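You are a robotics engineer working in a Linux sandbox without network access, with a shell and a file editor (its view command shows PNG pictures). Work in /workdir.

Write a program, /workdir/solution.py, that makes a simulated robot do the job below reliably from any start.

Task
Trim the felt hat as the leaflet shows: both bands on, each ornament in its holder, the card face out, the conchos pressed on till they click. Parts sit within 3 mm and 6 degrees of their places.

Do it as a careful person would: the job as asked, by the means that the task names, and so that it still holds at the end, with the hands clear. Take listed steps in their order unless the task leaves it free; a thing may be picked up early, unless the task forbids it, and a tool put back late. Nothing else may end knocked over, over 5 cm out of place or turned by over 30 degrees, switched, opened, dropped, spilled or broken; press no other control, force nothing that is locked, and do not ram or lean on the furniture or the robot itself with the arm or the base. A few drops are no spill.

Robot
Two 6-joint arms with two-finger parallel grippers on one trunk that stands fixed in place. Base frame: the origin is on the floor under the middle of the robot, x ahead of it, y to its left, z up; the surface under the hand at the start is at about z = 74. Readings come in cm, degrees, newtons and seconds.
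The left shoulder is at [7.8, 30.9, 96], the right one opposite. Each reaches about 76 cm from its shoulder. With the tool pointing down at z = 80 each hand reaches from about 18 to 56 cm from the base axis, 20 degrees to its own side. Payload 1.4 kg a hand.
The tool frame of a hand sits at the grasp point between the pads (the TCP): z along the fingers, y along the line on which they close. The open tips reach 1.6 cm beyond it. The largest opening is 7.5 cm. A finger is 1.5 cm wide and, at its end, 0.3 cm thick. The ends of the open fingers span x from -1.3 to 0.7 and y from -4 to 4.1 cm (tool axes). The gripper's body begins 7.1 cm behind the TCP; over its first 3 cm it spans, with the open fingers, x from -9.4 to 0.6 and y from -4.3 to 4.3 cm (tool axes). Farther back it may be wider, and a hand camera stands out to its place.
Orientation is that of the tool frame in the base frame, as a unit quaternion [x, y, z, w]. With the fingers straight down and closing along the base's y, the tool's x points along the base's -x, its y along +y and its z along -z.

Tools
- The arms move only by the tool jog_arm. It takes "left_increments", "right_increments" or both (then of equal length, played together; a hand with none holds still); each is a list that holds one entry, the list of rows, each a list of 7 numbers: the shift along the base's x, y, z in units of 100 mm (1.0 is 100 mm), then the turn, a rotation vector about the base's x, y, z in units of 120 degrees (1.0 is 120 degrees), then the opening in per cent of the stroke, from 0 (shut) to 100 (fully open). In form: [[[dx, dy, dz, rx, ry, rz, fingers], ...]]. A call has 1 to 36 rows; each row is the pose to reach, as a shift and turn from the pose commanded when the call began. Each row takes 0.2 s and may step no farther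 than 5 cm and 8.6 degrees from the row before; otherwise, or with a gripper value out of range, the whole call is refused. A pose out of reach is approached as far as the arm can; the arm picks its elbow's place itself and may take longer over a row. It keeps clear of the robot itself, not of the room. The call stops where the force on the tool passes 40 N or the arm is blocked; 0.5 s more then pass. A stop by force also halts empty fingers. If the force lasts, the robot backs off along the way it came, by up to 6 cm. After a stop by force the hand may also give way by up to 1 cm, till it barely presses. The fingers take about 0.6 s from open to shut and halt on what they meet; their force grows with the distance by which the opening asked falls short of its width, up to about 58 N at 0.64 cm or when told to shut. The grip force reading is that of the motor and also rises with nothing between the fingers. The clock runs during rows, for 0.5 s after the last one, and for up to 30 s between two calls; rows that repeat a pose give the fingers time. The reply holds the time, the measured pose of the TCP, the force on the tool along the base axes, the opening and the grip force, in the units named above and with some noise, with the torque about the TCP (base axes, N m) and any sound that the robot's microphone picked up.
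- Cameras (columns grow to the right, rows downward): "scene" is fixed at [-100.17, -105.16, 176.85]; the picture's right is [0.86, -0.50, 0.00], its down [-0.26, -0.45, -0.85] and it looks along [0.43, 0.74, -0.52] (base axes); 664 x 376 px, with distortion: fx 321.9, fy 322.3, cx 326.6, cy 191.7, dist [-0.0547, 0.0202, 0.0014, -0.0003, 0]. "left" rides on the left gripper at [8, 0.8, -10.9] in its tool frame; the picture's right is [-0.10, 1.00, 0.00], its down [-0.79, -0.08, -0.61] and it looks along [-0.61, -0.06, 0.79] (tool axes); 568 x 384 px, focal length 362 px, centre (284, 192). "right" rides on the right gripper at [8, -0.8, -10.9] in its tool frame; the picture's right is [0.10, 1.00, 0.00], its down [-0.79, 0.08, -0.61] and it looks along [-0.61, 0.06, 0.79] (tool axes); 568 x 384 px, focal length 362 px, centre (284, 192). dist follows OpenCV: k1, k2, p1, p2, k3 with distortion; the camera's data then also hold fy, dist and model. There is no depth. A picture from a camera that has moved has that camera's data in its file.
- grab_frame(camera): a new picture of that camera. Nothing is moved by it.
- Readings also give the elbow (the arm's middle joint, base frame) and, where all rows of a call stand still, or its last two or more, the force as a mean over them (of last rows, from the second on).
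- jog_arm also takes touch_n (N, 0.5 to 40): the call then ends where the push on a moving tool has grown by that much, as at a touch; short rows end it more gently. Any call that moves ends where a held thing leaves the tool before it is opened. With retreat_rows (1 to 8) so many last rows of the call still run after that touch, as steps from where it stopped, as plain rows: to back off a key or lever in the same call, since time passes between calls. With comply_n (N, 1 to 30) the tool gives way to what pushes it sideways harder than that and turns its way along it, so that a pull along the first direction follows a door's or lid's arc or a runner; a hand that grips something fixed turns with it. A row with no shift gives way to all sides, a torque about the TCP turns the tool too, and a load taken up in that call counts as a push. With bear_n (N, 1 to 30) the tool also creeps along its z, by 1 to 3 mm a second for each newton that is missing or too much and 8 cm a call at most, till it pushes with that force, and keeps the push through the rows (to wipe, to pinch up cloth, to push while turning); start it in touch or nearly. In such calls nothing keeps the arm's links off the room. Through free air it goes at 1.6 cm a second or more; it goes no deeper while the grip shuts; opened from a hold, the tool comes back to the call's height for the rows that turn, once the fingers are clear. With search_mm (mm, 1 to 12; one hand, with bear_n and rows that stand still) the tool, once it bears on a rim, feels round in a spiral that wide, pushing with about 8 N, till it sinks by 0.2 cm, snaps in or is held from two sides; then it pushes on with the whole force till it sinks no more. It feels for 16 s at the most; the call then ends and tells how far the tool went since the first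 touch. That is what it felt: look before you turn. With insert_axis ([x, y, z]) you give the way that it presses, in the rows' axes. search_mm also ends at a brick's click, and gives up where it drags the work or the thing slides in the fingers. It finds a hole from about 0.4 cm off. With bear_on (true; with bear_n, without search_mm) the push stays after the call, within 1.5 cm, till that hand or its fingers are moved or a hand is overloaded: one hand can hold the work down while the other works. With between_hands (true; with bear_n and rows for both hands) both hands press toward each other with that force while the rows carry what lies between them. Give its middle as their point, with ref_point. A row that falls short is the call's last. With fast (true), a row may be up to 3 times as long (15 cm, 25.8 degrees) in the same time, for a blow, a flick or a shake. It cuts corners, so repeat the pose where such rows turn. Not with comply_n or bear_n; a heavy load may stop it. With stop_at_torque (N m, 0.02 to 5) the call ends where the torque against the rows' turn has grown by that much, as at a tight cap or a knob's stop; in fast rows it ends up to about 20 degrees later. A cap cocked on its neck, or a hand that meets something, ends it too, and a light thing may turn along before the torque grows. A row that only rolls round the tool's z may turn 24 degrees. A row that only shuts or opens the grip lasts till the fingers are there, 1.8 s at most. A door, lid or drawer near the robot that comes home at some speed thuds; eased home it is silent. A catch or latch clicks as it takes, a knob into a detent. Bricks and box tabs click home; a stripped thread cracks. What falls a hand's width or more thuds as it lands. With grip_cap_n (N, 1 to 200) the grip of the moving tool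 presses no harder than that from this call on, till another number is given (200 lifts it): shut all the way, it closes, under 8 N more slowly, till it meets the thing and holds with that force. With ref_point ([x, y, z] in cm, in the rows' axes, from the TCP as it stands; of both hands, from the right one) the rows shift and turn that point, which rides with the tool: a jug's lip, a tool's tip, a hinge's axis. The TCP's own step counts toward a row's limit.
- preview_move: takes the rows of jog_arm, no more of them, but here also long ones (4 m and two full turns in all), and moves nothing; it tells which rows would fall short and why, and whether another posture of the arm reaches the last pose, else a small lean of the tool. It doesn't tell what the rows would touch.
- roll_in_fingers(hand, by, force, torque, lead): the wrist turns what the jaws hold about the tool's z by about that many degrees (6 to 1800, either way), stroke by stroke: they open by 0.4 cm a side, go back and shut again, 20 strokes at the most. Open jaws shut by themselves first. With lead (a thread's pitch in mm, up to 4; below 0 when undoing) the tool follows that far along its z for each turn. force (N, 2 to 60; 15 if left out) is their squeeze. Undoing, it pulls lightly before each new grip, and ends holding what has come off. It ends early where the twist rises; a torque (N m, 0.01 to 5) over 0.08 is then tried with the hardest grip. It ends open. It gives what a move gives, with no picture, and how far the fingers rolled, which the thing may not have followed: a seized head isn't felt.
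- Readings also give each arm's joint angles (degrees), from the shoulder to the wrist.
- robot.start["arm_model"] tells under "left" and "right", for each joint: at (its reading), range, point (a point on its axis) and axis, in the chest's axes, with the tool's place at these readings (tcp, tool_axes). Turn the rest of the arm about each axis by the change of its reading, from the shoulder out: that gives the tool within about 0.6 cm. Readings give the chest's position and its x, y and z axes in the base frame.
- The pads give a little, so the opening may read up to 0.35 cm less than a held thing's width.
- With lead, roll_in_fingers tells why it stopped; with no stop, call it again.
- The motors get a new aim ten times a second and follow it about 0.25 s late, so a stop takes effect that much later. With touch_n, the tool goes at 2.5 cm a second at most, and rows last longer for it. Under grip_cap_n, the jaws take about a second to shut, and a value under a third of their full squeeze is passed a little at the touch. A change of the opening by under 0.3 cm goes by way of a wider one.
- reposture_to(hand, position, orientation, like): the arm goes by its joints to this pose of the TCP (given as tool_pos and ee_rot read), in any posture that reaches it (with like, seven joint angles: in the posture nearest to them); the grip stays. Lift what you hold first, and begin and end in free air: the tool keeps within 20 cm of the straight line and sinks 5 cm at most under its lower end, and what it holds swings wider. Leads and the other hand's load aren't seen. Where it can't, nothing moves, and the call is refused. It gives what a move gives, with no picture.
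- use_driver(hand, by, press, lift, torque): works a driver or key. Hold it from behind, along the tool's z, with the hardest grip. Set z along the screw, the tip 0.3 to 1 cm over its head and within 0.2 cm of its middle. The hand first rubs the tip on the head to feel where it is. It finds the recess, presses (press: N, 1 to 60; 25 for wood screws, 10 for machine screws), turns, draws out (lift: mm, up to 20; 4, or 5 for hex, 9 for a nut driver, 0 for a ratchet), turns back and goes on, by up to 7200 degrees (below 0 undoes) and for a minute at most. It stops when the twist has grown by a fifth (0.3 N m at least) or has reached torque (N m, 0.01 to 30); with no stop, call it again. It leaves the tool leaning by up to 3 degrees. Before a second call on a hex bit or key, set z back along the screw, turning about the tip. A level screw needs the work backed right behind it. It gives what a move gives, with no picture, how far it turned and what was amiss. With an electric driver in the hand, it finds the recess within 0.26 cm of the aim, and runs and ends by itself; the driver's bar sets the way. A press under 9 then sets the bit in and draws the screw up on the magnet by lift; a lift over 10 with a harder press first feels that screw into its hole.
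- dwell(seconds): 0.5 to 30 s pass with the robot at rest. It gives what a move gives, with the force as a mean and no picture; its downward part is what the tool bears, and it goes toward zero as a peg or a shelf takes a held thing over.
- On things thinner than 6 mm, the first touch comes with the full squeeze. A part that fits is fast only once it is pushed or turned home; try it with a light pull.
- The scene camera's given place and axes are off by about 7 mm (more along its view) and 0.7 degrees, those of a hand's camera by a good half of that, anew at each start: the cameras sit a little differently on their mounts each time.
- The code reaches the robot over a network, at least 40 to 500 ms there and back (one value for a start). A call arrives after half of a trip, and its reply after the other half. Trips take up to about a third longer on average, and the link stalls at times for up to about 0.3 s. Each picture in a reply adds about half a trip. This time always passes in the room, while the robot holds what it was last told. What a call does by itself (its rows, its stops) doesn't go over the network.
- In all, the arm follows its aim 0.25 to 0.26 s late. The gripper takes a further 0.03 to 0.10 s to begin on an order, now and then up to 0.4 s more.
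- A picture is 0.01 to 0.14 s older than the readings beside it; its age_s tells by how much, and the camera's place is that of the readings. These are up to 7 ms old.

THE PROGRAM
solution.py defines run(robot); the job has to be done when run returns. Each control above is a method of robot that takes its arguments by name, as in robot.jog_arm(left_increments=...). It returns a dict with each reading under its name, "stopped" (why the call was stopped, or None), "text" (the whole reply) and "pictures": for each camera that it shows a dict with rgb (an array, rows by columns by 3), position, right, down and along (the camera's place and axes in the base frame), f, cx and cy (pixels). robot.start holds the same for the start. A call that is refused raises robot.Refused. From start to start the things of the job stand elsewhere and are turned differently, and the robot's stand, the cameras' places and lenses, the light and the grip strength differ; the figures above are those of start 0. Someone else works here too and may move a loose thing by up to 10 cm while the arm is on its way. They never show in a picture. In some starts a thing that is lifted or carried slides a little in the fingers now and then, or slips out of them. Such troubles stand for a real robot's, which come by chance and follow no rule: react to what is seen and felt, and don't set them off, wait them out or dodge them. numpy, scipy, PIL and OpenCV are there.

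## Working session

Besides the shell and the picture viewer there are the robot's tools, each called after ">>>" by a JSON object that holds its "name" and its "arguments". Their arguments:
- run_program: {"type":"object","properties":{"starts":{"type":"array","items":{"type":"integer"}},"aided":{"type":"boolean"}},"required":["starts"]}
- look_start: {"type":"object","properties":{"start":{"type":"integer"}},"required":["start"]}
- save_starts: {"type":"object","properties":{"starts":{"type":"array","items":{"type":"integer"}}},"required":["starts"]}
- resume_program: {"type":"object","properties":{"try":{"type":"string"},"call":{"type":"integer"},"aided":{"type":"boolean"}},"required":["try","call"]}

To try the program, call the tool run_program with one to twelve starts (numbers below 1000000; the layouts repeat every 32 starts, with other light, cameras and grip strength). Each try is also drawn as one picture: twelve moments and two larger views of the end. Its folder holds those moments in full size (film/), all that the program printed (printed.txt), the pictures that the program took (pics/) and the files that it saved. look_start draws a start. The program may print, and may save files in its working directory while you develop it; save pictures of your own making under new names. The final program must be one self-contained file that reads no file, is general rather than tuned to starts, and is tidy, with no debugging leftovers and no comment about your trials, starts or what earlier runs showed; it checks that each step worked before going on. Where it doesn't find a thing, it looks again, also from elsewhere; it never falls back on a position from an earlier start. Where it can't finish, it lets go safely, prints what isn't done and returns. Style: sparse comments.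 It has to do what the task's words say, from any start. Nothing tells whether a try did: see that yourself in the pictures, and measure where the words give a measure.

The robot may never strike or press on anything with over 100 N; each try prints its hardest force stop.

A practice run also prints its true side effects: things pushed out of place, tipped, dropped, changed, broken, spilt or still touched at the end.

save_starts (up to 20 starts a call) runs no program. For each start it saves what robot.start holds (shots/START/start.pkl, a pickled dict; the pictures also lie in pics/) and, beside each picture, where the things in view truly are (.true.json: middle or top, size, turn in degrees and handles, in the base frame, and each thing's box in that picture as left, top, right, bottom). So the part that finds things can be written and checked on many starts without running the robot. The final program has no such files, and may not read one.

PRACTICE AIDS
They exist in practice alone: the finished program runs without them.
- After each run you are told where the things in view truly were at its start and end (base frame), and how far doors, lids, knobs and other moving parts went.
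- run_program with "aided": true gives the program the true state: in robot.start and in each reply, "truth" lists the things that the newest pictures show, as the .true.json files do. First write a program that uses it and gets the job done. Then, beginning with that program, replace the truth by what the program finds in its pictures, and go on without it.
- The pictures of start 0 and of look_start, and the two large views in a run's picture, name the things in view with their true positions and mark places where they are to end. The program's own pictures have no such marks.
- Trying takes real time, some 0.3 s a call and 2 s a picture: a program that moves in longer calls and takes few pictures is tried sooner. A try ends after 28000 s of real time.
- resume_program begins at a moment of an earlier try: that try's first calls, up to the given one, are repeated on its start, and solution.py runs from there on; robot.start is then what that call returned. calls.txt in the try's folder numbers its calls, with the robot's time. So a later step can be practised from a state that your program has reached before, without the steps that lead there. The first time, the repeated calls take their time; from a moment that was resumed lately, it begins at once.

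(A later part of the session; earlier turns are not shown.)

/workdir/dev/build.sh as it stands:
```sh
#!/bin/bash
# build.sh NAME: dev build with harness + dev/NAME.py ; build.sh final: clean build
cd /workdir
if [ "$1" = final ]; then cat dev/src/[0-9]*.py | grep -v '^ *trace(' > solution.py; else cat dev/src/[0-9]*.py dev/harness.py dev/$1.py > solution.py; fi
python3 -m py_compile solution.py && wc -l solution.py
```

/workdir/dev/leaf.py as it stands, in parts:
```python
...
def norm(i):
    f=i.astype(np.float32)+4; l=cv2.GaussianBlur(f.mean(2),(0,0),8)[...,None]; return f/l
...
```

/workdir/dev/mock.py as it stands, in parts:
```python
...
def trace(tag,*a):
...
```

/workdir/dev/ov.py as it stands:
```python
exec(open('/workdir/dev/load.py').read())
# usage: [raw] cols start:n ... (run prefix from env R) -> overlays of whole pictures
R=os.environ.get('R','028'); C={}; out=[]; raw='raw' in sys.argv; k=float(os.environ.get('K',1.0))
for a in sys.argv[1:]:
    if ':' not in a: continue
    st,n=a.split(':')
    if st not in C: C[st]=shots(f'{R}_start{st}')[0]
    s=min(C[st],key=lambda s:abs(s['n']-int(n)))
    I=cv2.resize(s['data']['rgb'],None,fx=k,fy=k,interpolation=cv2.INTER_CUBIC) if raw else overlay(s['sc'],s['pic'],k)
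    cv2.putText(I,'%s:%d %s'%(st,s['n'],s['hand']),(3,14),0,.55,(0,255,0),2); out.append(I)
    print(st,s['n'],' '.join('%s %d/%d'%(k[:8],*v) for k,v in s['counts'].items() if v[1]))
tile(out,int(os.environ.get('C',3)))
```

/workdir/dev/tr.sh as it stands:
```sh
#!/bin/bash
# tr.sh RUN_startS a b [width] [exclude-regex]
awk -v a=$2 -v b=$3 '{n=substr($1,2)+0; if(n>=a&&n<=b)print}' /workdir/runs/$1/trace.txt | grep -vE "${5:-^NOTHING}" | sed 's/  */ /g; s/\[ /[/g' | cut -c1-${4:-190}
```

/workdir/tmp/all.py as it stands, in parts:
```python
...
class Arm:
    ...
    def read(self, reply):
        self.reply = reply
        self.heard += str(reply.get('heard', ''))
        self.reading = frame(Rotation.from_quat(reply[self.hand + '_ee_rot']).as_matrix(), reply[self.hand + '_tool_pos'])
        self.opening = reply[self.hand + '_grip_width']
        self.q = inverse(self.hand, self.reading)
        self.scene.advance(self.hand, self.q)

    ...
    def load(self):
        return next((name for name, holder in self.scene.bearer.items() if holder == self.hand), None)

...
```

```bash
cd /workdir; export OMP_NUM_THREADS=1; cp -r dev/src dev/src_051; dev/build.sh final; cat > dev/conch.py <<'E'
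import glob,sys,pickle,numpy as np
ST=np.array([(12.92,-4.44),(13.83,0),(12.92,4.44)])
for d in sorted(sum((glob.glob('/workdir/runs/%s*'%r) for r in sys.argv[1:]),[])):
    T=open(d+'/trace.txt').read().splitlines(); L=pickle.load(open(d+'/log.pkl','rb'))['log']
    for k in range(3):
        l=[l for l in T if 'DONE concho %d'%(k+1) in l]
        if not l: continue
        n=int(l[0][1:].split()[0]); last=None; out=[]
        for e in L[n-6:]:
            tr=e['r'].get('truth') or []; h=[t for t in tr if t['name']=='western felt hat']
            if not h: continue
            a=np.radians(h[0]['yaw']); R=np.array([[np.cos(a),np.sin(a)],[-np.sin(a),np.cos(a)]])
            for t in tr:
                if 'concho' in t['name']:
                    p=np.r_[R@(np.array(t['centre'][:2])-h[0]['centre'][:2])-ST[k],t['centre'][2]-75.1,t['tilt']/10]
                    if np.hypot(*p[:2])<2 and (last is None or np.abs(p-last).max()>0.22): out.append('%d:(%.1f %.1f %.1f t%.0f)'%(e['n'],*p[:3],p[3]*10)); last=p
        print(d[-12:],k+1,'done',n,' '.join(out[:12]))
E
python3 dev/conch.py 051 050_start474; grep -n "DONE\|FAILED" runs/051_start459/trace.txt | cut -c1-60
```

```text
2289 solution.py
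050_start474 1 done 255 250:(0.1 0.0 0.5 t1) 253:(-0.0 0.0 0.1 t0)
050_start474 2 done 316 311:(-0.0 -0.0 0.1 t2)
050_start474 3 done 412 407:(-0.0 -0.0 0.1 t1)
051_start456 1 done 249 244:(0.1 0.1 0.7 t1) 245:(0.1 0.1 0.0 t1)
051_start456 2 done 306 301:(0.1 0.0 0.5 t1) 302:(0.1 0.1 0.0 t2)
051_start456 3 done 347 342:(-0.2 0.1 0.1 t1)
051_start457 1 done 241 236:(-0.1 0.1 0.1 t2) 294:(-0.0 -0.1 0.0 t0)
051_start457 2 done 299 294:(0.1 -0.1 0.1 t2)
051_start457 3 done 363 358:(0.0 -0.0 0.5 t1) 359:(0.0 -0.0 0.0 t1)
051_start459 1 done 417 412:(-0.0 0.1 0.0 t5) 414:(-0.0 0.2 0.4 t7) 415:(0.1 0.5 0.2 t15) 471:(0.1 0.4 0.9 t14) 480:(0.0 0.4 0.5 t14) 482:(0.0 0.5 0.2 t14)
051_start459 2 done 484 479:(0.1 0.0 0.7 t1) 480:(-0.0 0.1 0.2 t1)
051_start459 3 done 576 571:(-0.1 0.2 0.5 t1) 572:(-0.1 0.1 0.0 t1)
051_start462 1 done 217 212:(-0.0 -0.0 0.2 t1)
051_start462 2 done 285 280:(0.1 0.0 0.6 t1) 281:(0.1 0.0 0.0 t2)
051_start462 3 done 340 335:(0.0 0.1 0.0 t2)
051_start463 1 done 222 217:(-0.0 0.0 0.8 t1) 218:(-0.0 0.0 0.0 t1)
051_start463 2 done 291 286:(0.2 -0.0 0.4 t2) 287:(0.1 -0.0 0.0 t2)
051_start463 3 done 368 363:(0.1 0.1 0.4 t1) 364:(0.1 -0.1 0.0 t0)
051_start464 1 done 227 222:(-0.0 -0.1 -0.1 t1) 224:(-0.1 0.0 0.2 t0)
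051_start464 2 done 293 288:(-0.0 0.2 0.5 t1) 289:(-0.0 -0.1 0.0 t1)
051_start464 3 done 401 396:(0.2 0.1 0.4 t2) 397:(-0.0 -0.0 0.0 t2)
051_start465 1 done 232 227:(-0.1 -0.1 0.1 t2)
051_start465 2 done 312 307:(-0.0 -0.0 0.1 t2)
051_start465 3 done 357 352:(-0.0 -0.0 0.1 t1)
051_start469 1 done 312 307:(-0.1 -0.1 0.3 t1) 308:(-0.1 0.0 0.0 t1)
051_start469 2 done 431 426:(-0.0 -0.0 0.4 t2) 427:(-0.0 0.1 0.0 t1)
051_start469 3 done 491 486:(-0.0 0.2 0.1 t1)
051_start471 1 done 232 227:(-0.1 -0.0 0.1 t1)
051_start471 2 done 291 286:(-0.1 0.2 0.5 t2) 287:(-0.0 -0.1 0.0 t2)
051_start471 3 done 329 324:(-0.1 -0.1 0.7 t1) 325:(-0.1 -0.1 0.0 t1)
051_start476 1 done 274 269:(-0.1 0.0 0.1 t2)
051_start476 2 done 339 334:(0.0 0.2 0.6 t1) 335:(0.0 0.0 0.0 t2)
051_start476 3 done 454 449:(-0.1 -0.1 0.3 t2) 450:(-0.1 -0.0 0.0 t2)
051_start478 1 done 208 203:(0.1 0.1 0.4 t2) 204:(0.1 0.1 0.0 t2)
051_start478 2 done 286 281:(0.0 0.3 0.3 t2) 282:(-0.0 0.1 0.0 t0) 328:(-0.0 -0.2 0.0 t0)
051_start478 3 done 330 325:(-0.1 0.1 0.0 t1) 328:(0.0 -0.1 -0.1 t2)
051_start479 1 done 241 236:(0.0 0.0 0.3 t1) 237:(-0.1 0.0 0.0 t1)
051_start479 2 done 299 294:(-0.0 0.1 0.1 t1)
051_start479 3 done 387 382:(-0.0 0.2 0.3 t0) 383:(-0.0 0.1 0.0 t0)
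7:[26 99s] DONE survey
81:[123 269s] DONE hat | ((34.40 -4.50 79.60) -84.00 0 (74.0
102:[162 334s] DONE leather band | ((33.90 -4.60 75.90) -89.
124:[196 391s] DONE bead band | ((34.30 -4.60 77.70) -88.00 
128:[199 398s] DONE sweep
129:[199 398s] DONE hat | ((34.30 -4.60 79.60) -84.00 0 (74.
167:[254 461s] DONE card | [ 0.45 -9.55  3.3 ] 0.00 4 74.80
252:[417 643s] DONE concho 1
280:[484 744s] DONE concho 2
316:[576 868s] DONE concho 3
339:[618 925s] DONE star | [ 5.87 -7.7   4.2 ] 8.00 5 74.70
362:[659 977s] DONE heart | [ 8.74 -5.29  4.  ] 13.00 4 74.8
385:[700 1030s] DONE daisy | [10.5  -2.07  4.1 ] 19.00 1 74.
386:[700 1030s] DONE hat | ((34.60 -4.70 79.60) -84.00 0 (74
409:[745 1092s] DONE flower | [-3.37 -9.19  5.8 ] -4.00 4 74
434:[798 1161s] DONE red | [-6.35 -7.62  6.9 ] -8.00 1 74.80
457:[840 1221s] DONE teal | [-9.3  -5.76  7.4 ] -13.00 5 74.
480:[881 1284s] DONE pheasant | [-10.43  -2.65   8.1 ] -17.0
```

```bash
cd /workdir; export OMP_NUM_THREADS=1; dev/tr.sh 051_start459 312 418 170; dev/tr.sh 051_start459 466 485 170; cat > tmp/q.py <<'E'
import pickle
L=pickle.load(open('/workdir/runs/051_start459/log.pkl','rb'))
for e in L['log'][406:418]:
    print(e['n'],e['name'],e['r'].get('right_tool_pos'),e['r'].get('right_wrist_force'),e['r'].get('right_grip_width'),e['r'].get('heard'),[(t['centre'],t['tilt']) for t in e['r']['truth'] if 'concho' in t['name'] and t['centre'][1]<0],[(t['centre'],t['tilt']) for t in e['r']['truth'] if 'felt' in t['name']])
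E
python3 tmp/q.py; R=051 C=3 K=0.8 python3 dev/ov.py 459:404 459:417 459:484 459:576 459:700 464:227
```

```text
[312 553s] press -1.85 [-0.16 -0.02 0.03] (-2.80 -5.60 19.80) ([12.59 -4.54 1.5 ] 5)
[313 554s] press -2.35 [-0.3 -0.05 -0.01] (-0.80 -6.30 22.60) ([12.49 -4.53 1.4 ] 1)
[317 557s] look concho 1 leather 12/26 pick bo 0/10 hat 43/48
[317 557s] refit concho 1 (30.00 26) [0. 0. -0.02 0. -0.33 0. ]
[322 562s] press 0.15 [0.06 -0.13 0.15] (-1.90 -0.90 3.00) ([12.78 -4.66 1.4 ] 3)
[323 563s] press -0.35 [-0.05 -0.12 0.12] (-2.00 -1.10 7.60) ([12.78 -4.66 1.4 ] 2)
[324 564s] press -0.85 [-0.11 -0.12 0.08] (-2.10 -2.70 12.90) ([12.68 -4.65 1.4 ] 2)
[325 565s] press -1.35 [-0.17 -0.12 0.03] (-3.30 -4.70 15.40) ([12.69 -4.55 1.4 ] 2)
[326 565s] press -1.85 [-0.21 -0.11 -0. ] (-2.70 -5.70 19.80) ([12.59 -4.54 1.4 ] 2)
[327 567s] press -2.35 [-0.4 -0.12 -0.12] (0.70 -6.30 23.10) ([12.49 -4.53 1.4 ] 6)
[331 569s] look concho 1 leather 12/26 pick bo 0/10 hat 39/47
[331 569s] refit concho 1 (25.00 22) [0. -0. 0.01 0.18 -0.22 0.04]
[335 573s] press 0.15 [0.04 -0.06 0.06] (-1.30 -0.40 1.20) ([12.79 -4.56 1.4 ] 9)
[336 574s] press -0.35 [-0. 0.11 -0.15] (-3.00 -1.30 4.50) ([12.8 -4.46 1.2 ] 9)
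[337 575s] press -0.85 [-0.05 0.09 -0.22] (-3.70 -2.60 9.20) ([12.8 -4.46 1.2 ] 9)
[338 576s] press -1.35 [-0.05 0.07 -0.28] (-2.60 -4.20 13.20) ([12.8 -4.46 1.1 ] 8)
[339 577s] press -1.85 [-0.09 0.05 -0.32] (2.70 -6.40 18.40) ([12.8 -4.46 1.1 ] 7)
[340 578s] press -2.35 [-0.11 0.04 -0.33] (-2.80 -7.30 21.90) ([12.7 -4.45 1.1 ] 7)
[344 580s] look concho 1 leather 12/25 pick bo 0/10 hat 44/50
[344 580s] refit concho 1 (28.75 24) [-0.01 -0. 0.01 0.17 -0.21 0.04]
[349 585s] press 0.15 [0.01 -0.03 0.04] (-1.50 -2.20 1.60) ([12.79 -4.56 1.4 ] 9)
[350 586s] press -0.35 [-0.06 0.03 -0.17] (-2.90 -1.80 4.40) ([12.8 -4.46 1.2 ] 9)
[351 587s] press -0.85 [-0.08 0.08 -0.23] (-3.70 -2.40 8.80) ([12.8 -4.46 1.2 ] 9)
[352 588s] press -1.35 [-0.09 0.06 -0.29] (-2.50 -4.70 13.20) ([12.7 -4.45 1.1 ] 8)
[353 588s] press -1.85 [-0.08 0.03 -0.35] (-4.50 -5.60 17.70) ([12.7 -4.45 1.1 ] 7)
[354 589s] press -2.35 [-0.12 0.02 -0.37] (-3.10 -7.20 21.90) ([12.7 -4.45 1.1 ] 6)
[359 593s] look concho 1 leather 13/26 pick bo 0/10 hat 43/52
[359 593s] refit concho 1 (30.00 25) [-0.01 -0. 0.01 0.17 -0.23 0.04]
[364 597s] press 0.15 [0.12 0.04 0.14] (-0.80 -1.20 2.00) ([12.91 -4.37 1.5 ] 9)
[365 598s] press -0.35 [0.1 0.14 0.08] (-1.90 -1.50 7.50) ([12.92 -4.27 1.5 ] 9)
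[366 599s] press -0.85 [0. 0.01 -0.24] (-2.60 -2.10 10.10) ([12.8 -4.46 1.2 ] 8)
[367 600s] press -1.35 [-0.03 -0.01 -0.3 ] (-3.10 -2.80 13.00) ([12.7 -4.45 1.1 ] 7)
[368 601s] press -1.85 [-0.06 -0.01 -0.35] (-2.80 -4.40 16.60) ([12.7 -4.45 1.1 ] 6)
[369 602s] press -2.35 [-0.09 -0.02 -0.39] (-3.10 -6.70 20.90) ([12.7 -4.45 1.1 ] 5)
[374 605s] look concho 1 leather 13/26 pick bo 0/9 hat 40/47
[374 605s] refit concho 1 (30.00 25) [-0.01 -0. 0.01 0.15 -0.16 0.03]
[379 610s] press 0.15 [-0.1 -0.63 0.14] (1.60 -0.60 -0.10) ([12.63 -5.15 1.5 ] 8)
[380 611s] press -0.35 [-0.15 0.01 -0.2 ] (-2.20 -1.30 5.00) ([12.77 -4.33 1.2 ] 8)
[381 611s] press -0.85 [-0.2 -0.02 -0.25] (-2.20 -1.40 8.80) ([12.77 -4.33 1.2 ] 8)
[382 612s] press -1.35 [-0.2 -0.01 -0.28] (-3.40 -3.00 14.00) ([12.77 -4.33 1.1 ] 7)
[383 613s] press -1.85 [-0.23 -0.02 -0.33] (-2.50 -5.80 18.50) ([12.77 -4.33 1.1 ] 6)
[384 614s] press -2.35 [-0.22 -0.06 -0.39] (-3.00 -7.90 23.40) ([12.77 -4.33 1.1 ] 6)
[388 617s] look concho 1 leather 0/30 pick bo 0/10 hat 42/49
[388 617s] refit concho 1 (30.00 23) [-0.01 -0. 0.01 0.15 -0.14 0.03]
[393 621s] press 0.15 [-0.05 -0.18 0.06] (-2.90 -0.40 1.60) ([12.86 -4.44 1.4 ] 8)
[394 622s] press -0.35 [-0.06 -0.05 -0.2 ] (-1.50 -0.90 4.70) ([12.87 -4.34 1.2 ] 8)
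[395 623s] press -0.85 [-0.11 -0.05 -0.25] (-3.20 -1.60 9.40) ([12.87 -4.34 1.2 ] 8)
[396 624s] press -1.35 [-0.15 -0.07 -0.32] (-4.10 -3.40 13.70) ([12.77 -4.33 1.1 ] 7)
[397 625s] press -1.85 [-0.18 -0.07 -0.36] (-3.20 -5.30 17.40) ([12.88 -4.24 1.1 ] 6)
[398 626s] press -2.35 [-0.19 -0.06 -0.38] (0.50 -6.80 21.60) ([12.87 -4.34 1.1 ] 4)
[403 630s] look concho 1 leather 13/25 pick bo 0/9 hat 42/51
[403 630s] refit concho 1 (32.50 25) [-0.01 -0. 0.01 0.13 -0.13 0.03]
[408 634s] press 0.15 [-0.02 -0.37 0.27] (2.20 -0.60 0.10) ([12.94 -4.75 1.6 ] 8)
[409 635s] press -0.35 [-0.09 -0.07 -0.2 ] (-3.20 -0.70 5.00) ([12.86 -4.44 1.2 ] 8)
[410 636s] press -0.85 [-0.14 -0.07 -0.26] (-2.50 -1.50 7.80) ([12.86 -4.44 1.2 ] 7)
[411 637s] press -1.35 [-0.12 -0.08 -0.34] (-3.40 -3.60 13.50) ([12.87 -4.34 1.1 ] 6)
[412 638s] press -1.85 [-0.14 -0.09 -0.38] (-2.90 -5.10 17.40) ([12.87 -4.34 1.1 ] 5)
[413 639s] press -2.35 [-0.18 -0.08 -0.41] (-3.90 -8.10 22.10) snap ([12.87 -4.34 1.1 ] 5)
[417 643s] check concho 1 leather 0/29 pick bo 13/13 hat 40/53 concho 23/38 ([13.01 -3.95 1.3 ] 15)
[417 643s] DONE concho 1
[466 728s] press 0.15 [0.06 -0. 0.4 ] (-3.70 -0.80 4.60) ([13.98 0.28 1.4 ] 1)
[467 729s] press -0.35 [-0. 0.01 0.35] (-4.90 -2.60 8.90) ([13.98 0.28 1.4 ] 1)
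[468 730s] press -0.85 [-0.01 0.03 0.34] (-4.60 -3.10 12.00) ([13.98 0.28 1.4 ] 2)
[469 731s] press -1.35 [-0.02 0.03 0.25] (-5.20 -3.90 14.90) ([13.98 0.28 1.4 ] 3)
[470 732s] press -1.85 [-0.08 -0.02 0.2 ] (1.80 -6.50 20.80) ([13.88 0.29 1.4 ] 3)
[475 735s] look concho 2 leather 16/35 pick bo 0/10 hat 22/45
[475 735s] refit concho 2 (31.25 24) [0.01 0. -0.03 0. 0.12 0. ]
[480 740s] press 0.15 [-0.01 0.02 0.15] (-2.30 0.50 0.30) snap ([13.78 0.06 1.3 ] 1)
[484 744s] check concho 2 leather 0/36 pick bo 11/16 hat 44/54 concho 32/39 ([13.78 0.06 1.1 ] 0)
[484 744s] DONE concho 2
407 jog_arm [30.86, -17.63, 77.2] [-1.4, -0.9, -0.3] 2.26 None [([31.1, -17.7, 76.1], 8)] [([34.4, -4.4, 79.6], 0)]
408 jog_arm [30.59, -17.6, 76.67] [2.2, -0.6, 0.1] 2.26 None [([30.8, -17.7, 75.6], 8)] [([34.4, -4.4, 79.6], 0)]
409 jog_arm [30.87, -17.51, 76.2] [-3.2, -0.7, 5.0] 2.26 None [([31.1, -17.6, 75.2], 8)] [([34.4, -4.4, 79.6], 0)]
410 jog_arm [30.88, -17.49, 76.14] [-2.5, -1.5, 7.8] 2.26 None [([31.1, -17.6, 75.2], 7)] [([34.4, -4.4, 79.6], 0)]
411 jog_arm [30.9, -17.53, 76.06] [-3.4, -3.6, 13.5] 2.26 None [([31.2, -17.6, 75.1], 6)] [([34.4, -4.4, 79.6], 0)]
412 jog_arm [30.91, -17.54, 76.02] [-2.9, -5.1, 17.4] 2.26 None [([31.2, -17.6, 75.1], 5)] [([34.4, -4.4, 79.6], 0)]
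413 jog_arm [30.95, -17.52, 75.99] [-3.9, -8.1, 22.1] 2.26 snap [([31.2, -17.6, 75.1], 5)] [([34.4, -4.4, 79.6], 0)]
414 jog_arm [31.02, -17.47, 76.57] [1.1, 0.1, -2.3] 2.26 pop [([31.3, -17.6, 75.5], 7)] [([34.4, -4.4, 79.6], 0)]
415 jog_arm [30.95, -17.5, 76.72] [1.6, -0.3, -2.3] 3.27 None [([31.6, -17.7, 75.3], 15)] [([34.4, -4.4, 79.6], 0)]
416 jog_arm [31.05, -17.53, 80.87] [-0.2, -0.7, -3.4] 3.27 None [([31.6, -17.7, 75.3], 15)] [([34.4, -4.4, 79.6], 0)]
417 grab_frame None None None None [([31.6, -17.7, 75.3], 15)] [([34.4, -4.4, 79.6], 0)]
418 jog_arm [25.11, -43.44, 100.98] [2.0, 0.4, -1.9] 3.27 None [([31.6, -17.7, 75.3], 15)] [([34.4, -4.4, 79.6], 0)]
459 403 leather  13/25 pick boa 0/9 bead ban 21/25 hat 42/51
459 417 leather  0/29 pick boa 13/13 bead ban 21/29 hat 40/53 concho 1 23/38
459 484 leather  0/36 pick boa 11/16 bead ban 12/19 hat 44/54 concho 1 23/39 concho 2 32/39
459 576 pick boa 14/14 bead ban 18/22 hat 35/35 concho 2 30/34 concho 3 32/39
459 700 leather  63/87 pick boa 33/33 card 38/41 heart 30/39 daisy 31/35 star 21/26 bead ban 29/55 hat 29/35 leaflet 0/25 concho 1 0/41 concho 2 23/42 concho 3 25/42
464 227 leather  16/33 pick boa 12/12 bead ban 20/27 hat 49/56 concho 1 29/38
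```

View /workdir/tmp/a.png

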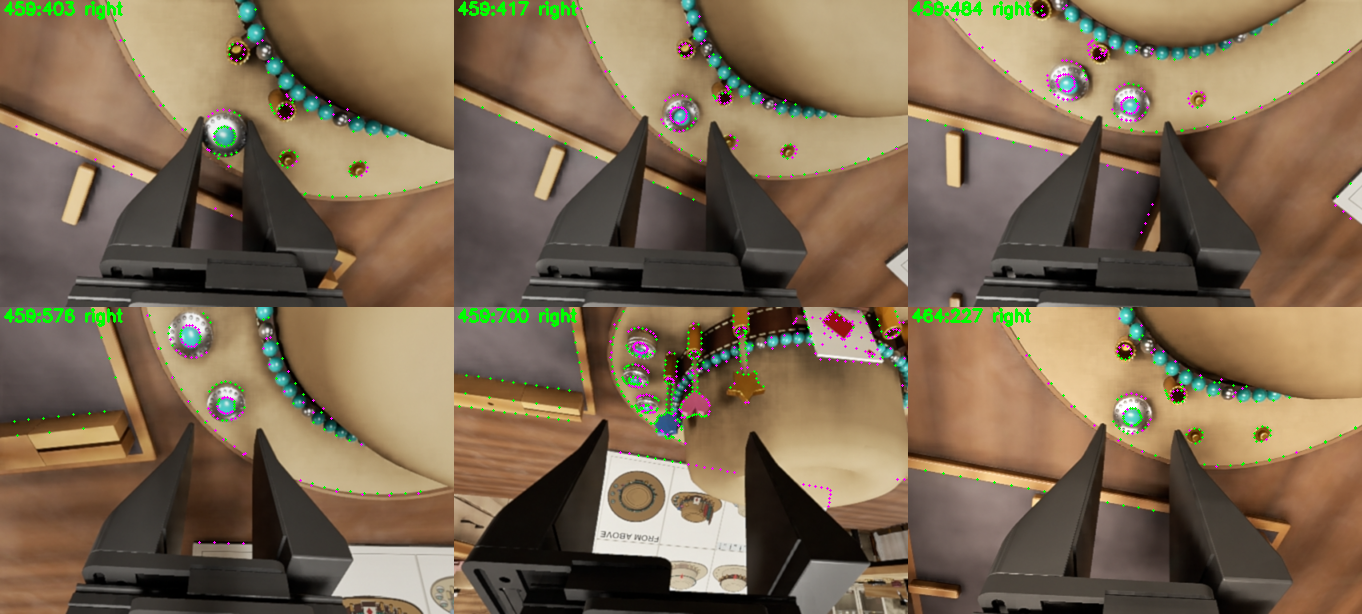

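```bash
cd /workdir; export OMP_NUM_THREADS=1; cat > dev/snaps.py <<'E'
import glob,sys,pickle,numpy as np,collections
C=collections.Counter()
for d in sorted(sum((glob.glob('/workdir/runs/%s*'%r) for r in sys.argv[1:]),[])):
    L=pickle.load(open(d+'/log.pkl','rb'))['log']; out=[]
    for i,e in enumerate(L):
        h=e['r'].get('heard')
        if h: C[h]+=1
        if h and 'snap' in h:
            p=np.array(e['r']['right_tool_pos'])
            def c(e):
                t=min((t for t in e['r']['truth'] if 'concho' in t['name']),key=lambda t:np.linalg.norm(t['centre']-p),default=None); return t['centre'][2]-75.1 if t else 9
            out.append('[%.2f f%.0f>%.0f>%.0f c %.1f %.1f %.1f]'%(L[i+1]['r']['right_tool_pos'][2]-p[2],e['r']['right_wrist_force'][2],L[i+1]['r']['right_wrist_force'][2],L[i+2]['r']['right_wrist_force'][2],c(e),c(L[i+1]),c(L[i+4])))
        elif h: out.append('%d:%s'%(e['n'],h))
    print(d[-12:],*out)
print(C)
E
python3 dev/snaps.py 045 050 051
```

```text
045_start355 [0.09 f6>0>0 c 0.0 0.0 0.0] [-0.03 f5>6>5 c 0.0 0.0 0.0] [0.08 f5>0>1 c 0.0 0.0 0.0]
045_start361 [-0.09 f2>3>2 c 0.0 0.0 0.0] [0.11 f7>-0>-0 c 0.0 0.0 0.0] [0.06 f3>-2>-2 c 0.0 0.0 0.0]
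045_start366 [-0.05 f4>2>-1 c 0.0 0.0 0.0] [0.03 f19>1>-0 c 0.0 0.0 0.0] [-0.04 f-0>3>2 c 0.0 0.0 0.0]
045_start368 [0.04 f8>-0>-1 c 0.0 0.0 0.0] [0.06 f4>-1>-1 c 0.0 0.0 0.0] [0.02 f4>1>0 c 0.0 0.0 0.0]
045_start369 [-0.01 f1>-1>0 c 0.0 0.0 0.0] [-0.04 f3>4>1 c 0.0 0.0 0.0] [0.22 f12>1>-0 c 0.0 0.1 0.1] 311:pop
045_start370 [-0.05 f4>5>5 c 0.0 0.0 0.0] [-0.10 f3>5>3 c 0.0 0.0 0.0] [-0.04 f2>3>3 c 0.0 0.0 0.0]
045_start371 [0.08 f4>-0>-1 c 0.0 0.0 0.0] [0.25 f7>-3>-2 c 0.0 0.0 0.0] [0.15 f6>0>-1 c 0.0 0.0 0.0]
045_start373 [-0.08 f3>4>2 c 0.0 0.0 0.0] [0.05 f5>-0>0 c 0.0 0.0 0.0] [-0.02 f5>4>3 c 0.0 0.0 0.0]
045_start375 [0.10 f4>-1>0 c 0.0 0.0 0.0] [-0.11 f2>4>0 c 0.0 0.0 0.0] [0.00 f4>-0>-0 c 0.0 0.0 0.0]
045_start380 [-0.04 f3>4>-1 c 0.0 0.0 0.0] [-0.04 f3>6>3 c 0.0 0.0 0.0] [0.02 f3>-1>0 c 0.0 0.0 0.0]
045_start382 [0.07 f8>-0>-1 c 0.0 0.0 0.0] [-0.04 f5>4>4 c 0.0 0.0 0.0] [0.06 f6>-1>0 c 0.0 0.0 0.0]
045_start383 [-0.06 f2>1>-1 c 0.0 0.0 0.0] [0.00 f5>-1>-2 c 0.0 0.0 0.0] [-0.03 f4>4>4 c 0.0 0.0 0.0]
050_start450 [0.02 f6>0>0 c 0.0 0.0 0.0] [0.03 f4>-0>-0 c 0.0 0.0 0.0] [-0.04 f2>3>0 c 0.0 0.0 0.0]
050_start451 [-0.06 f3>4>4 c 0.0 0.0 0.0] [-0.05 f3>4>5 c 0.0 0.0 0.0] [-0.04 f2>4>4 c 0.0 0.0 0.0]
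050_start456 [0.05 f4>-1>-0 c 0.0 0.0 0.0] [-0.05 f4>4>4 c 0.0 0.0 0.0] [-0.10 f1>4>3 c 0.0 0.0 0.0]
050_start457 [0.01 f2>0>0 c 0.0 0.0 0.0] [-0.10 f2>4>3 c 0.0 0.0 0.0] [0.11 f10>1>0 c 0.0 0.0 0.0]
050_start458 [-0.04 f4>4>4 c 0.0 0.0 0.0] [0.04 f6>-0>-0 c 0.0 0.0 0.0] [0.08 f6>-4>-1 c 0.0 0.0 0.0]
050_start459 [0.05 f7>0>-1 c 0.0 0.0 0.0] [0.02 f5>-0>-1 c 0.0 0.0 0.0] [0.03 f6>0>1 c 0.0 0.0 0.0]
050_start463 [-0.05 f4>4>-0 c 0.0 0.0 0.0] [0.08 f16>1>-1 c 0.0 0.0 0.0] [-0.02 f3>3>3 c 0.0 0.0 0.0]
050_start469 [0.05 f5>-1>-1 c 0.0 0.0 0.0] [0.03 f4>-1>0 c 0.0 0.0 0.0] [-0.12 f1>3>3 c 0.0 0.0 0.0]
050_start470 [-0.02 f3>-1>-0 c 0.0 0.0 0.0] [0.14 f14>1>-0 c 0.0 0.0 0.0] [0.04 f4>-0>-1 c 0.0 0.0 0.0]
050_start474 [0.47 f-5>-3>0 c 0.1 0.6 0.5] 244:pop [0.07 f4>1>-1 c 0.0 0.0 0.0] [0.08 f4>-0>0 c 0.0 0.0 0.0]
050_start475 [-0.08 f3>5>-0 c 0.0 0.0 0.0] [0.24 f14>-3>0 c 0.0 0.0 0.0] [0.08 f6>-0>-1 c 0.0 0.0 0.0]
050_start477 [-0.02 f4>4>5 c 0.0 0.0 0.0] [-0.08 f3>4>4 c 0.0 0.0 0.0] [0.02 f4>-0>-0 c 0.0 0.0 0.0]
051_start456 [-0.07 f1>3>0 c 0.0 0.0 0.0] [-0.08 f1>3>2 c 0.0 0.0 0.0] [0.06 f4>0>0 c 0.0 0.0 0.0]
051_start457 [0.06 f6>2>-1 c 0.0 0.0 0.0] [0.08 f6>3>-0 c 0.0 0.0 0.0] [-0.01 f2>3>2 c 0.0 0.0 -0.1] 361:pop
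051_start459 [0.58 f22>-2>-2 c 0.0 0.4 0.2] 414:pop [0.09 f-4>-5>-4 c 0.6 0.7 0.7] [-0.03 f2>3>4 c 0.0 0.0 -0.1] 574:pop
051_start462 [0.02 f6>-2>-1 c 0.0 0.0 0.0] [-0.02 f2>3>4 c 0.0 0.0 0.0] [0.00 f4>5>5 c 0.0 0.0 0.0]
051_start463 [-0.03 f3>0>-1 c 0.0 0.0 0.0] [-0.05 f4>5>3 c 0.0 0.0 0.0] [-0.05 f2>4>2 c 0.0 0.0 0.0]
051_start464 [0.36 f21>-4>-4 c -0.1 0.2 0.1] 224:pop [-0.09 f2>4>3 c 0.0 0.0 0.0] [-0.05 f3>5>5 c 0.0 0.0 -0.1] 398:pop
051_start465 [0.04 f5>0>0 c 0.0 0.0 0.0] [0.04 f8>5>3 c 0.0 0.0 0.0] [0.02 f5>4>3 c 0.0 0.0 0.0]
051_start469 [0.00 f4>-0>0 c 0.0 0.0 0.0] [-0.07 f3>4>3 c 0.0 0.0 0.0] [0.02 f5>4>2 c 0.0 0.0 0.0]
051_start471 [0.10 f7>-1>-0 c 0.0 0.0 0.0] [-0.11 f2>5>0 c 0.0 0.0 0.0] [0.04 f2>-1>-0 c 0.0 0.0 0.0]
051_start476 [0.07 f6>-1>-1 c 0.0 0.0 0.0] [-0.07 f2>4>0 c 0.0 0.0 0.0] [0.00 f3>-1>0 c 0.0 0.0 0.0]
051_start478 [-0.04 f4>5>4 c 0.0 0.0 0.0] [0.05 f9>5>2 c 0.0 0.0 0.0] [0.21 f12>2>1 c 0.0 0.0 -0.1] 327:pop
051_start479 [-0.01 f2>7>5 c 0.0 0.0 0.0] [-0.01 f5>3>3 c 0.0 0.0 0.0] [-0.01 f9>4>5 c 0.0 0.0 0.0]
Counter({'snap': 108, 'pop': 8})
```

```bash
cd /workdir; export OMP_NUM_THREADS=1; cat > tmp/q.py <<'E'
import pickle,numpy as np
from scipy.spatial.transform import Rotation
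for r,n in (('045_start369',311),('050_start474',244),('051_start457',361),('051_start459',574),('051_start464',224),('051_start464',398),('051_start478',327)):
    L=pickle.load(open('/workdir/runs/%s/log.pkl'%r,'rb'))['log']; 
    R=Rotation.from_quat(L[n-1]['r']['right_ee_rot']).as_matrix()
    print(r,'tool y',np.round(R[:,1],2),'z',np.round(R[:,2],2),[l for l in L[n-1]['r']['text'].splitlines() if 'pop' in l])
    for e in L[n-4:n+2]:
        if e['name']!='jog_arm': continue
        p=np.array(e['r']['right_tool_pos']); t=min((t for t in e['r']['truth'] if 'concho' in t['name']),key=lambda t:np.linalg.norm(t['centre']-p))
        print('  ',e['n'],p,e['r'].get('right_wrist_force'),e['r'].get('right_grip_width'),e['r'].get('heard'),t['centre'],t['tilt'],t['yaw'],[(t['centre'],t['tilt'],t['yaw']) for t in e['r']['truth'] if 'felt' in t['name']])
print(t)
E
python3 tmp/q.py; R=051 C=3 K=0.8 python3 dev/ov.py raw 457:363 459:576 464:401 478:330 456:347 465:357
```

```text
045_start369 tool y [ 0.53  0.85 -0.02] z [-0.04 -0.   -1.  ] ['heard: pop']
   308 [ 47.17 -17.07  76.08] [-7.7, -2.6, 8.8] 2.23 None [46.8, -17.0, 75.1] 1 27.0 [([42.4, -4.1, 79.6], 0, -90.0)]
   309 [ 47.18 -17.03  76.06] [-7.6, -2.8, 10.7] 2.23 None [46.8, -17.0, 75.1] 2 27.0 [([42.4, -4.1, 79.6], 0, -90.0)]
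   310 [ 47.2  -17.04  76.05] [-8.2, -3.6, 11.8] 2.23 snap [46.8, -17.0, 75.1] 2 27.0 [([42.4, -4.1, 79.6], 0, -90.0)]
   311 [ 47.16 -17.01  76.27] [-0.3, -0.7, 0.9] 2.23 pop [46.8, -17.0, 75.2] 2 27.0 [([42.4, -4.1, 79.6], 0, -90.0)]
   312 [ 46.93 -17.04  76.35] [-2.5, -0.9, -0.1] 3.25 None [46.8, -17.0, 75.2] 0 27.0 [([42.3, -4.1, 79.6], 0, -90.0)]
   313 [ 46.97 -17.1   80.48] [0.1, -0.6, -3.1] 3.25 None [46.8, -17.0, 75.2] 0 27.0 [([42.3, -4.1, 79.6], 0, -90.0)]
050_start474 tool y [ 0.93  0.35 -0.02] z [-0.03  0.01 -1.  ] ['heard: pop']
   241 [ 43.02 -26.53  75.79] [-0.3, -1.9, 17.6] 2.25 None [43.0, -26.4, 75.1] 3 -50.0 [([47.4, -13.5, 79.6], 0, -90.0)]
   242 [ 43.03 -26.52  75.75] [0.2, -3.9, 21.1] 2.25 None [43.0, -26.4, 75.1] 3 -50.0 [([47.4, -13.5, 79.6], 0, -90.0)]
   243 [ 43.02 -26.73  76.17] [2.6, 0.7, -5.0] 2.25 snap [43.0, -26.6, 75.2] 2 -50.0 [([47.4, -13.7, 79.6], 0, -90.0)]
   244 [ 43.08 -26.52  76.64] [2.8, 0.3, -3.1] 2.25 pop [43.0, -26.4, 75.7] 2 -50.0 [([47.4, -13.7, 79.6], 0, -90.0)]
   245 [ 43.01 -26.63  76.59] [-0.1, -0.6, 0.0] 2.25 None [43.0, -26.5, 75.7] 2 -50.0 [([47.4, -13.7, 79.6], 0, -90.0)]
051_start457 tool y [0.33 0.94 0.03] z [ 0.03  0.02 -1.  ] ['heard: pop']
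   358 [ 44.93 -23.95  76.67] [-1.7, 0.3, 2.1] 2.24 None [44.8, -24.0, 75.6] 1 -52.0 [([40.6, -11.0, 79.6], 0, -91.0)]
   359 [ 44.95 -23.98  76.14] [-2.2, 0.1, 1.8] 2.24 snap [44.8, -24.0, 75.1] 1 -52.0 [([40.6, -11.0, 79.6], 0, -91.0)]
   360 [ 44.96 -24.03  76.13] [-7.0, -0.5, 3.0] 2.24 None [44.8, -24.0, 75.1] 1 -52.0 [([40.6, -11.0, 79.6], 0, -91.0)]
   361 [ 44.97 -24.03  76.13] [-4.4, 0.2, 2.2] 3.22 pop [44.8, -24.0, 75.0] 1 -52.0 [([40.6, -11.0, 79.6], 0, -91.0)]
   362 [ 44.96 -24.06  80.46] [-0.4, 0.2, -2.9] 3.22 None [44.8, -24.0, 75.0] 1 -52.0 [([40.6, -11.0, 79.6], 0, -91.0)]
051_start459 tool y [ 0.18  0.98 -0.01] z [-0.03 -0.01 -1.  ] ['heard: pop']
   571 [ 40.54 -16.88  76.63] [1.1, -0.2, -0.9] 2.26 None [40.6, -17.0, 75.6] 1 157.0 [([34.6, -4.7, 79.6], 0, -84.0)]
   572 [ 40.48 -16.86  76.14] [-2.4, 0.1, 2.2] 2.26 snap [40.5, -17.0, 75.1] 1 157.0 [([34.6, -4.7, 79.6], 0, -84.0)]
   573 [ 40.53 -16.91  76.11] [-3.9, -0.7, 3.1] 2.26 None [40.5, -17.0, 75.1] 1 157.0 [([34.6, -4.7, 79.6], 0, -84.0)]
   574 [ 40.52 -16.91  76.11] [-4.3, -1.2, 3.5] 3.27 pop [40.5, -17.1, 75.0] 2 157.0 [([34.6, -4.7, 79.6], 0, -84.0)]
   575 [ 40.51 -17.01  80.29] [0.2, 0.2, -2.0] 3.26 None [40.5, -17.1, 75.0] 2 157.0 [([34.6, -4.7, 79.6], 0, -84.0)]
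051_start464 tool y [ 1.    0.04 -0.03] z [-0.04  0.18 -0.98] ['heard: pop']
   221 [ 33.4  -17.51  76.05] [-2.6, -2.4, 10.8] 2.32 None [33.2, -17.4, 75.1] 0 -174.0 [([37.7, -4.5, 79.6], 0, -90.0)]
   222 [ 33.44 -17.48  76.04] [-4.1, -3.9, 14.9] 2.32 None [33.2, -17.4, 75.0] 1 -174.0 [([37.7, -4.5, 79.6], 0, -90.0)]
   223 [ 33.46 -17.51  75.99] [-5.7, -4.6, 21.3] 2.32 snap [33.2, -17.3, 75.0] 1 -174.0 [([37.7, -4.5, 79.6], 0, -90.0)]
   224 [ 33.48 -17.43  76.35] [2.4, -1.1, -3.5] 2.32 pop [33.3, -17.3, 75.3] 0 -174.0 [([37.7, -4.5, 79.6], 0, -90.0)]
   225 [ 33.52 -17.44  76.43] [2.4, -0.3, -3.8] 3.32 None [33.2, -17.4, 75.2] 0 -174.0 [([37.7, -4.5, 79.6], 0, -90.0)]
   226 [ 33.73 -17.44  80.69] [-0.7, -1.2, -3.4] 3.32 None [33.2, -17.4, 75.2] 0 -174.0 [([37.7, -4.5, 79.6], 0, -90.0)]
051_start464 tool y [ 0.47  0.88 -0.01] z [-0.02  0.   -1.  ] ['heard: pop']
   395 [ 42.48 -17.59  76.62] [3.6, 0.9, -3.4] 2.27 None [42.2, -17.6, 75.5] 2 -57.0 [([37.7, -4.5, 79.6], 0, -90.0)]
   396 [ 42.47 -17.62  76.6 ] [0.5, 0.0, -0.9] 2.27 None [42.2, -17.6, 75.5] 2 -57.0 [([37.7, -4.5, 79.6], 0, -90.0)]
   397 [ 42.42 -17.5   76.2 ] [4.2, 2.0, 3.0] 2.27 snap [42.1, -17.5, 75.1] 2 -57.0 [([37.7, -4.6, 79.6], 0, -90.0)]
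   398 [ 42.41 -17.46  76.15] [-2.7, -1.1, 4.7] 2.27 pop [42.1, -17.5, 75.1] 1 -57.0 [([37.7, -4.6, 79.6], 0, -90.0)]
   399 [ 42.36 -17.53  76.15] [-4.8, -1.9, 4.8] 3.25 None [42.1, -17.5, 75.0] 2 -57.0 [([37.7, -4.6, 79.6], 0, -90.0)]
   400 [ 42.34 -17.59  80.27] [-0.5, -0.1, -2.9] 3.27 None [42.1, -17.5, 75.0] 2 -57.0 [([37.7, -4.6, 79.6], 0, -90.0)]
051_start478 tool y [ 0.99  0.13 -0.  ] z [-0.02  0.16 -0.99] ['heard: pop']
   324 [ 49.07 -21.14  75.92] [-7.9, -1.1, 8.9] 2.26 None [49.4, -21.6, 75.1] 1 -116.0 [([44.2, -9.0, 79.6], 0, -87.0)]
   325 [ 49.12 -21.06  75.89] [-8.6, -0.9, 11.4] 2.26 None [49.4, -21.6, 75.1] 1 -116.0 [([44.2, -9.0, 79.6], 0, -87.0)]
   326 [ 49.11 -21.05  75.86] [-5.7, -1.4, 12.5] 2.26 snap [49.4, -21.6, 75.1] 1 -116.0 [([44.2, -9.0, 79.6], 0, -87.0)]
   327 [ 49.05 -21.03  76.07] [-0.9, -0.1, 2.5] 2.26 pop [49.4, -21.6, 75.1] 1 -116.0 [([44.2, -9.0, 79.6], 0, -87.0)]
   328 [ 48.77 -21.05  76.14] [-0.7, -0.6, 1.3] 3.27 None [49.4, -21.6, 75.0] 2 -116.0 [([44.2, -9.0, 79.6], 0, -86.0)]
   329 [ 48.82 -21.13  80.31] [-0.8, 0.4, -2.8] 3.27 None [49.4, -21.6, 75.0] 2 -116.0 [([44.2, -9.0, 79.6], 0, -86.0)]
{'name': 'silver concho', 'centre': [49.4, -21.6, 75.0], 'size': [2.4, 2.4, 1.0], 'yaw': -116.0, 'tilt': 2, 'foot_top_z': [74.5, 75.6]}
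bash:  9000 Killed                     R=051 C=3 K=0.8 python3 dev/ov.py raw 457:363 459:576 464:401 478:330 456:347 465:357
```

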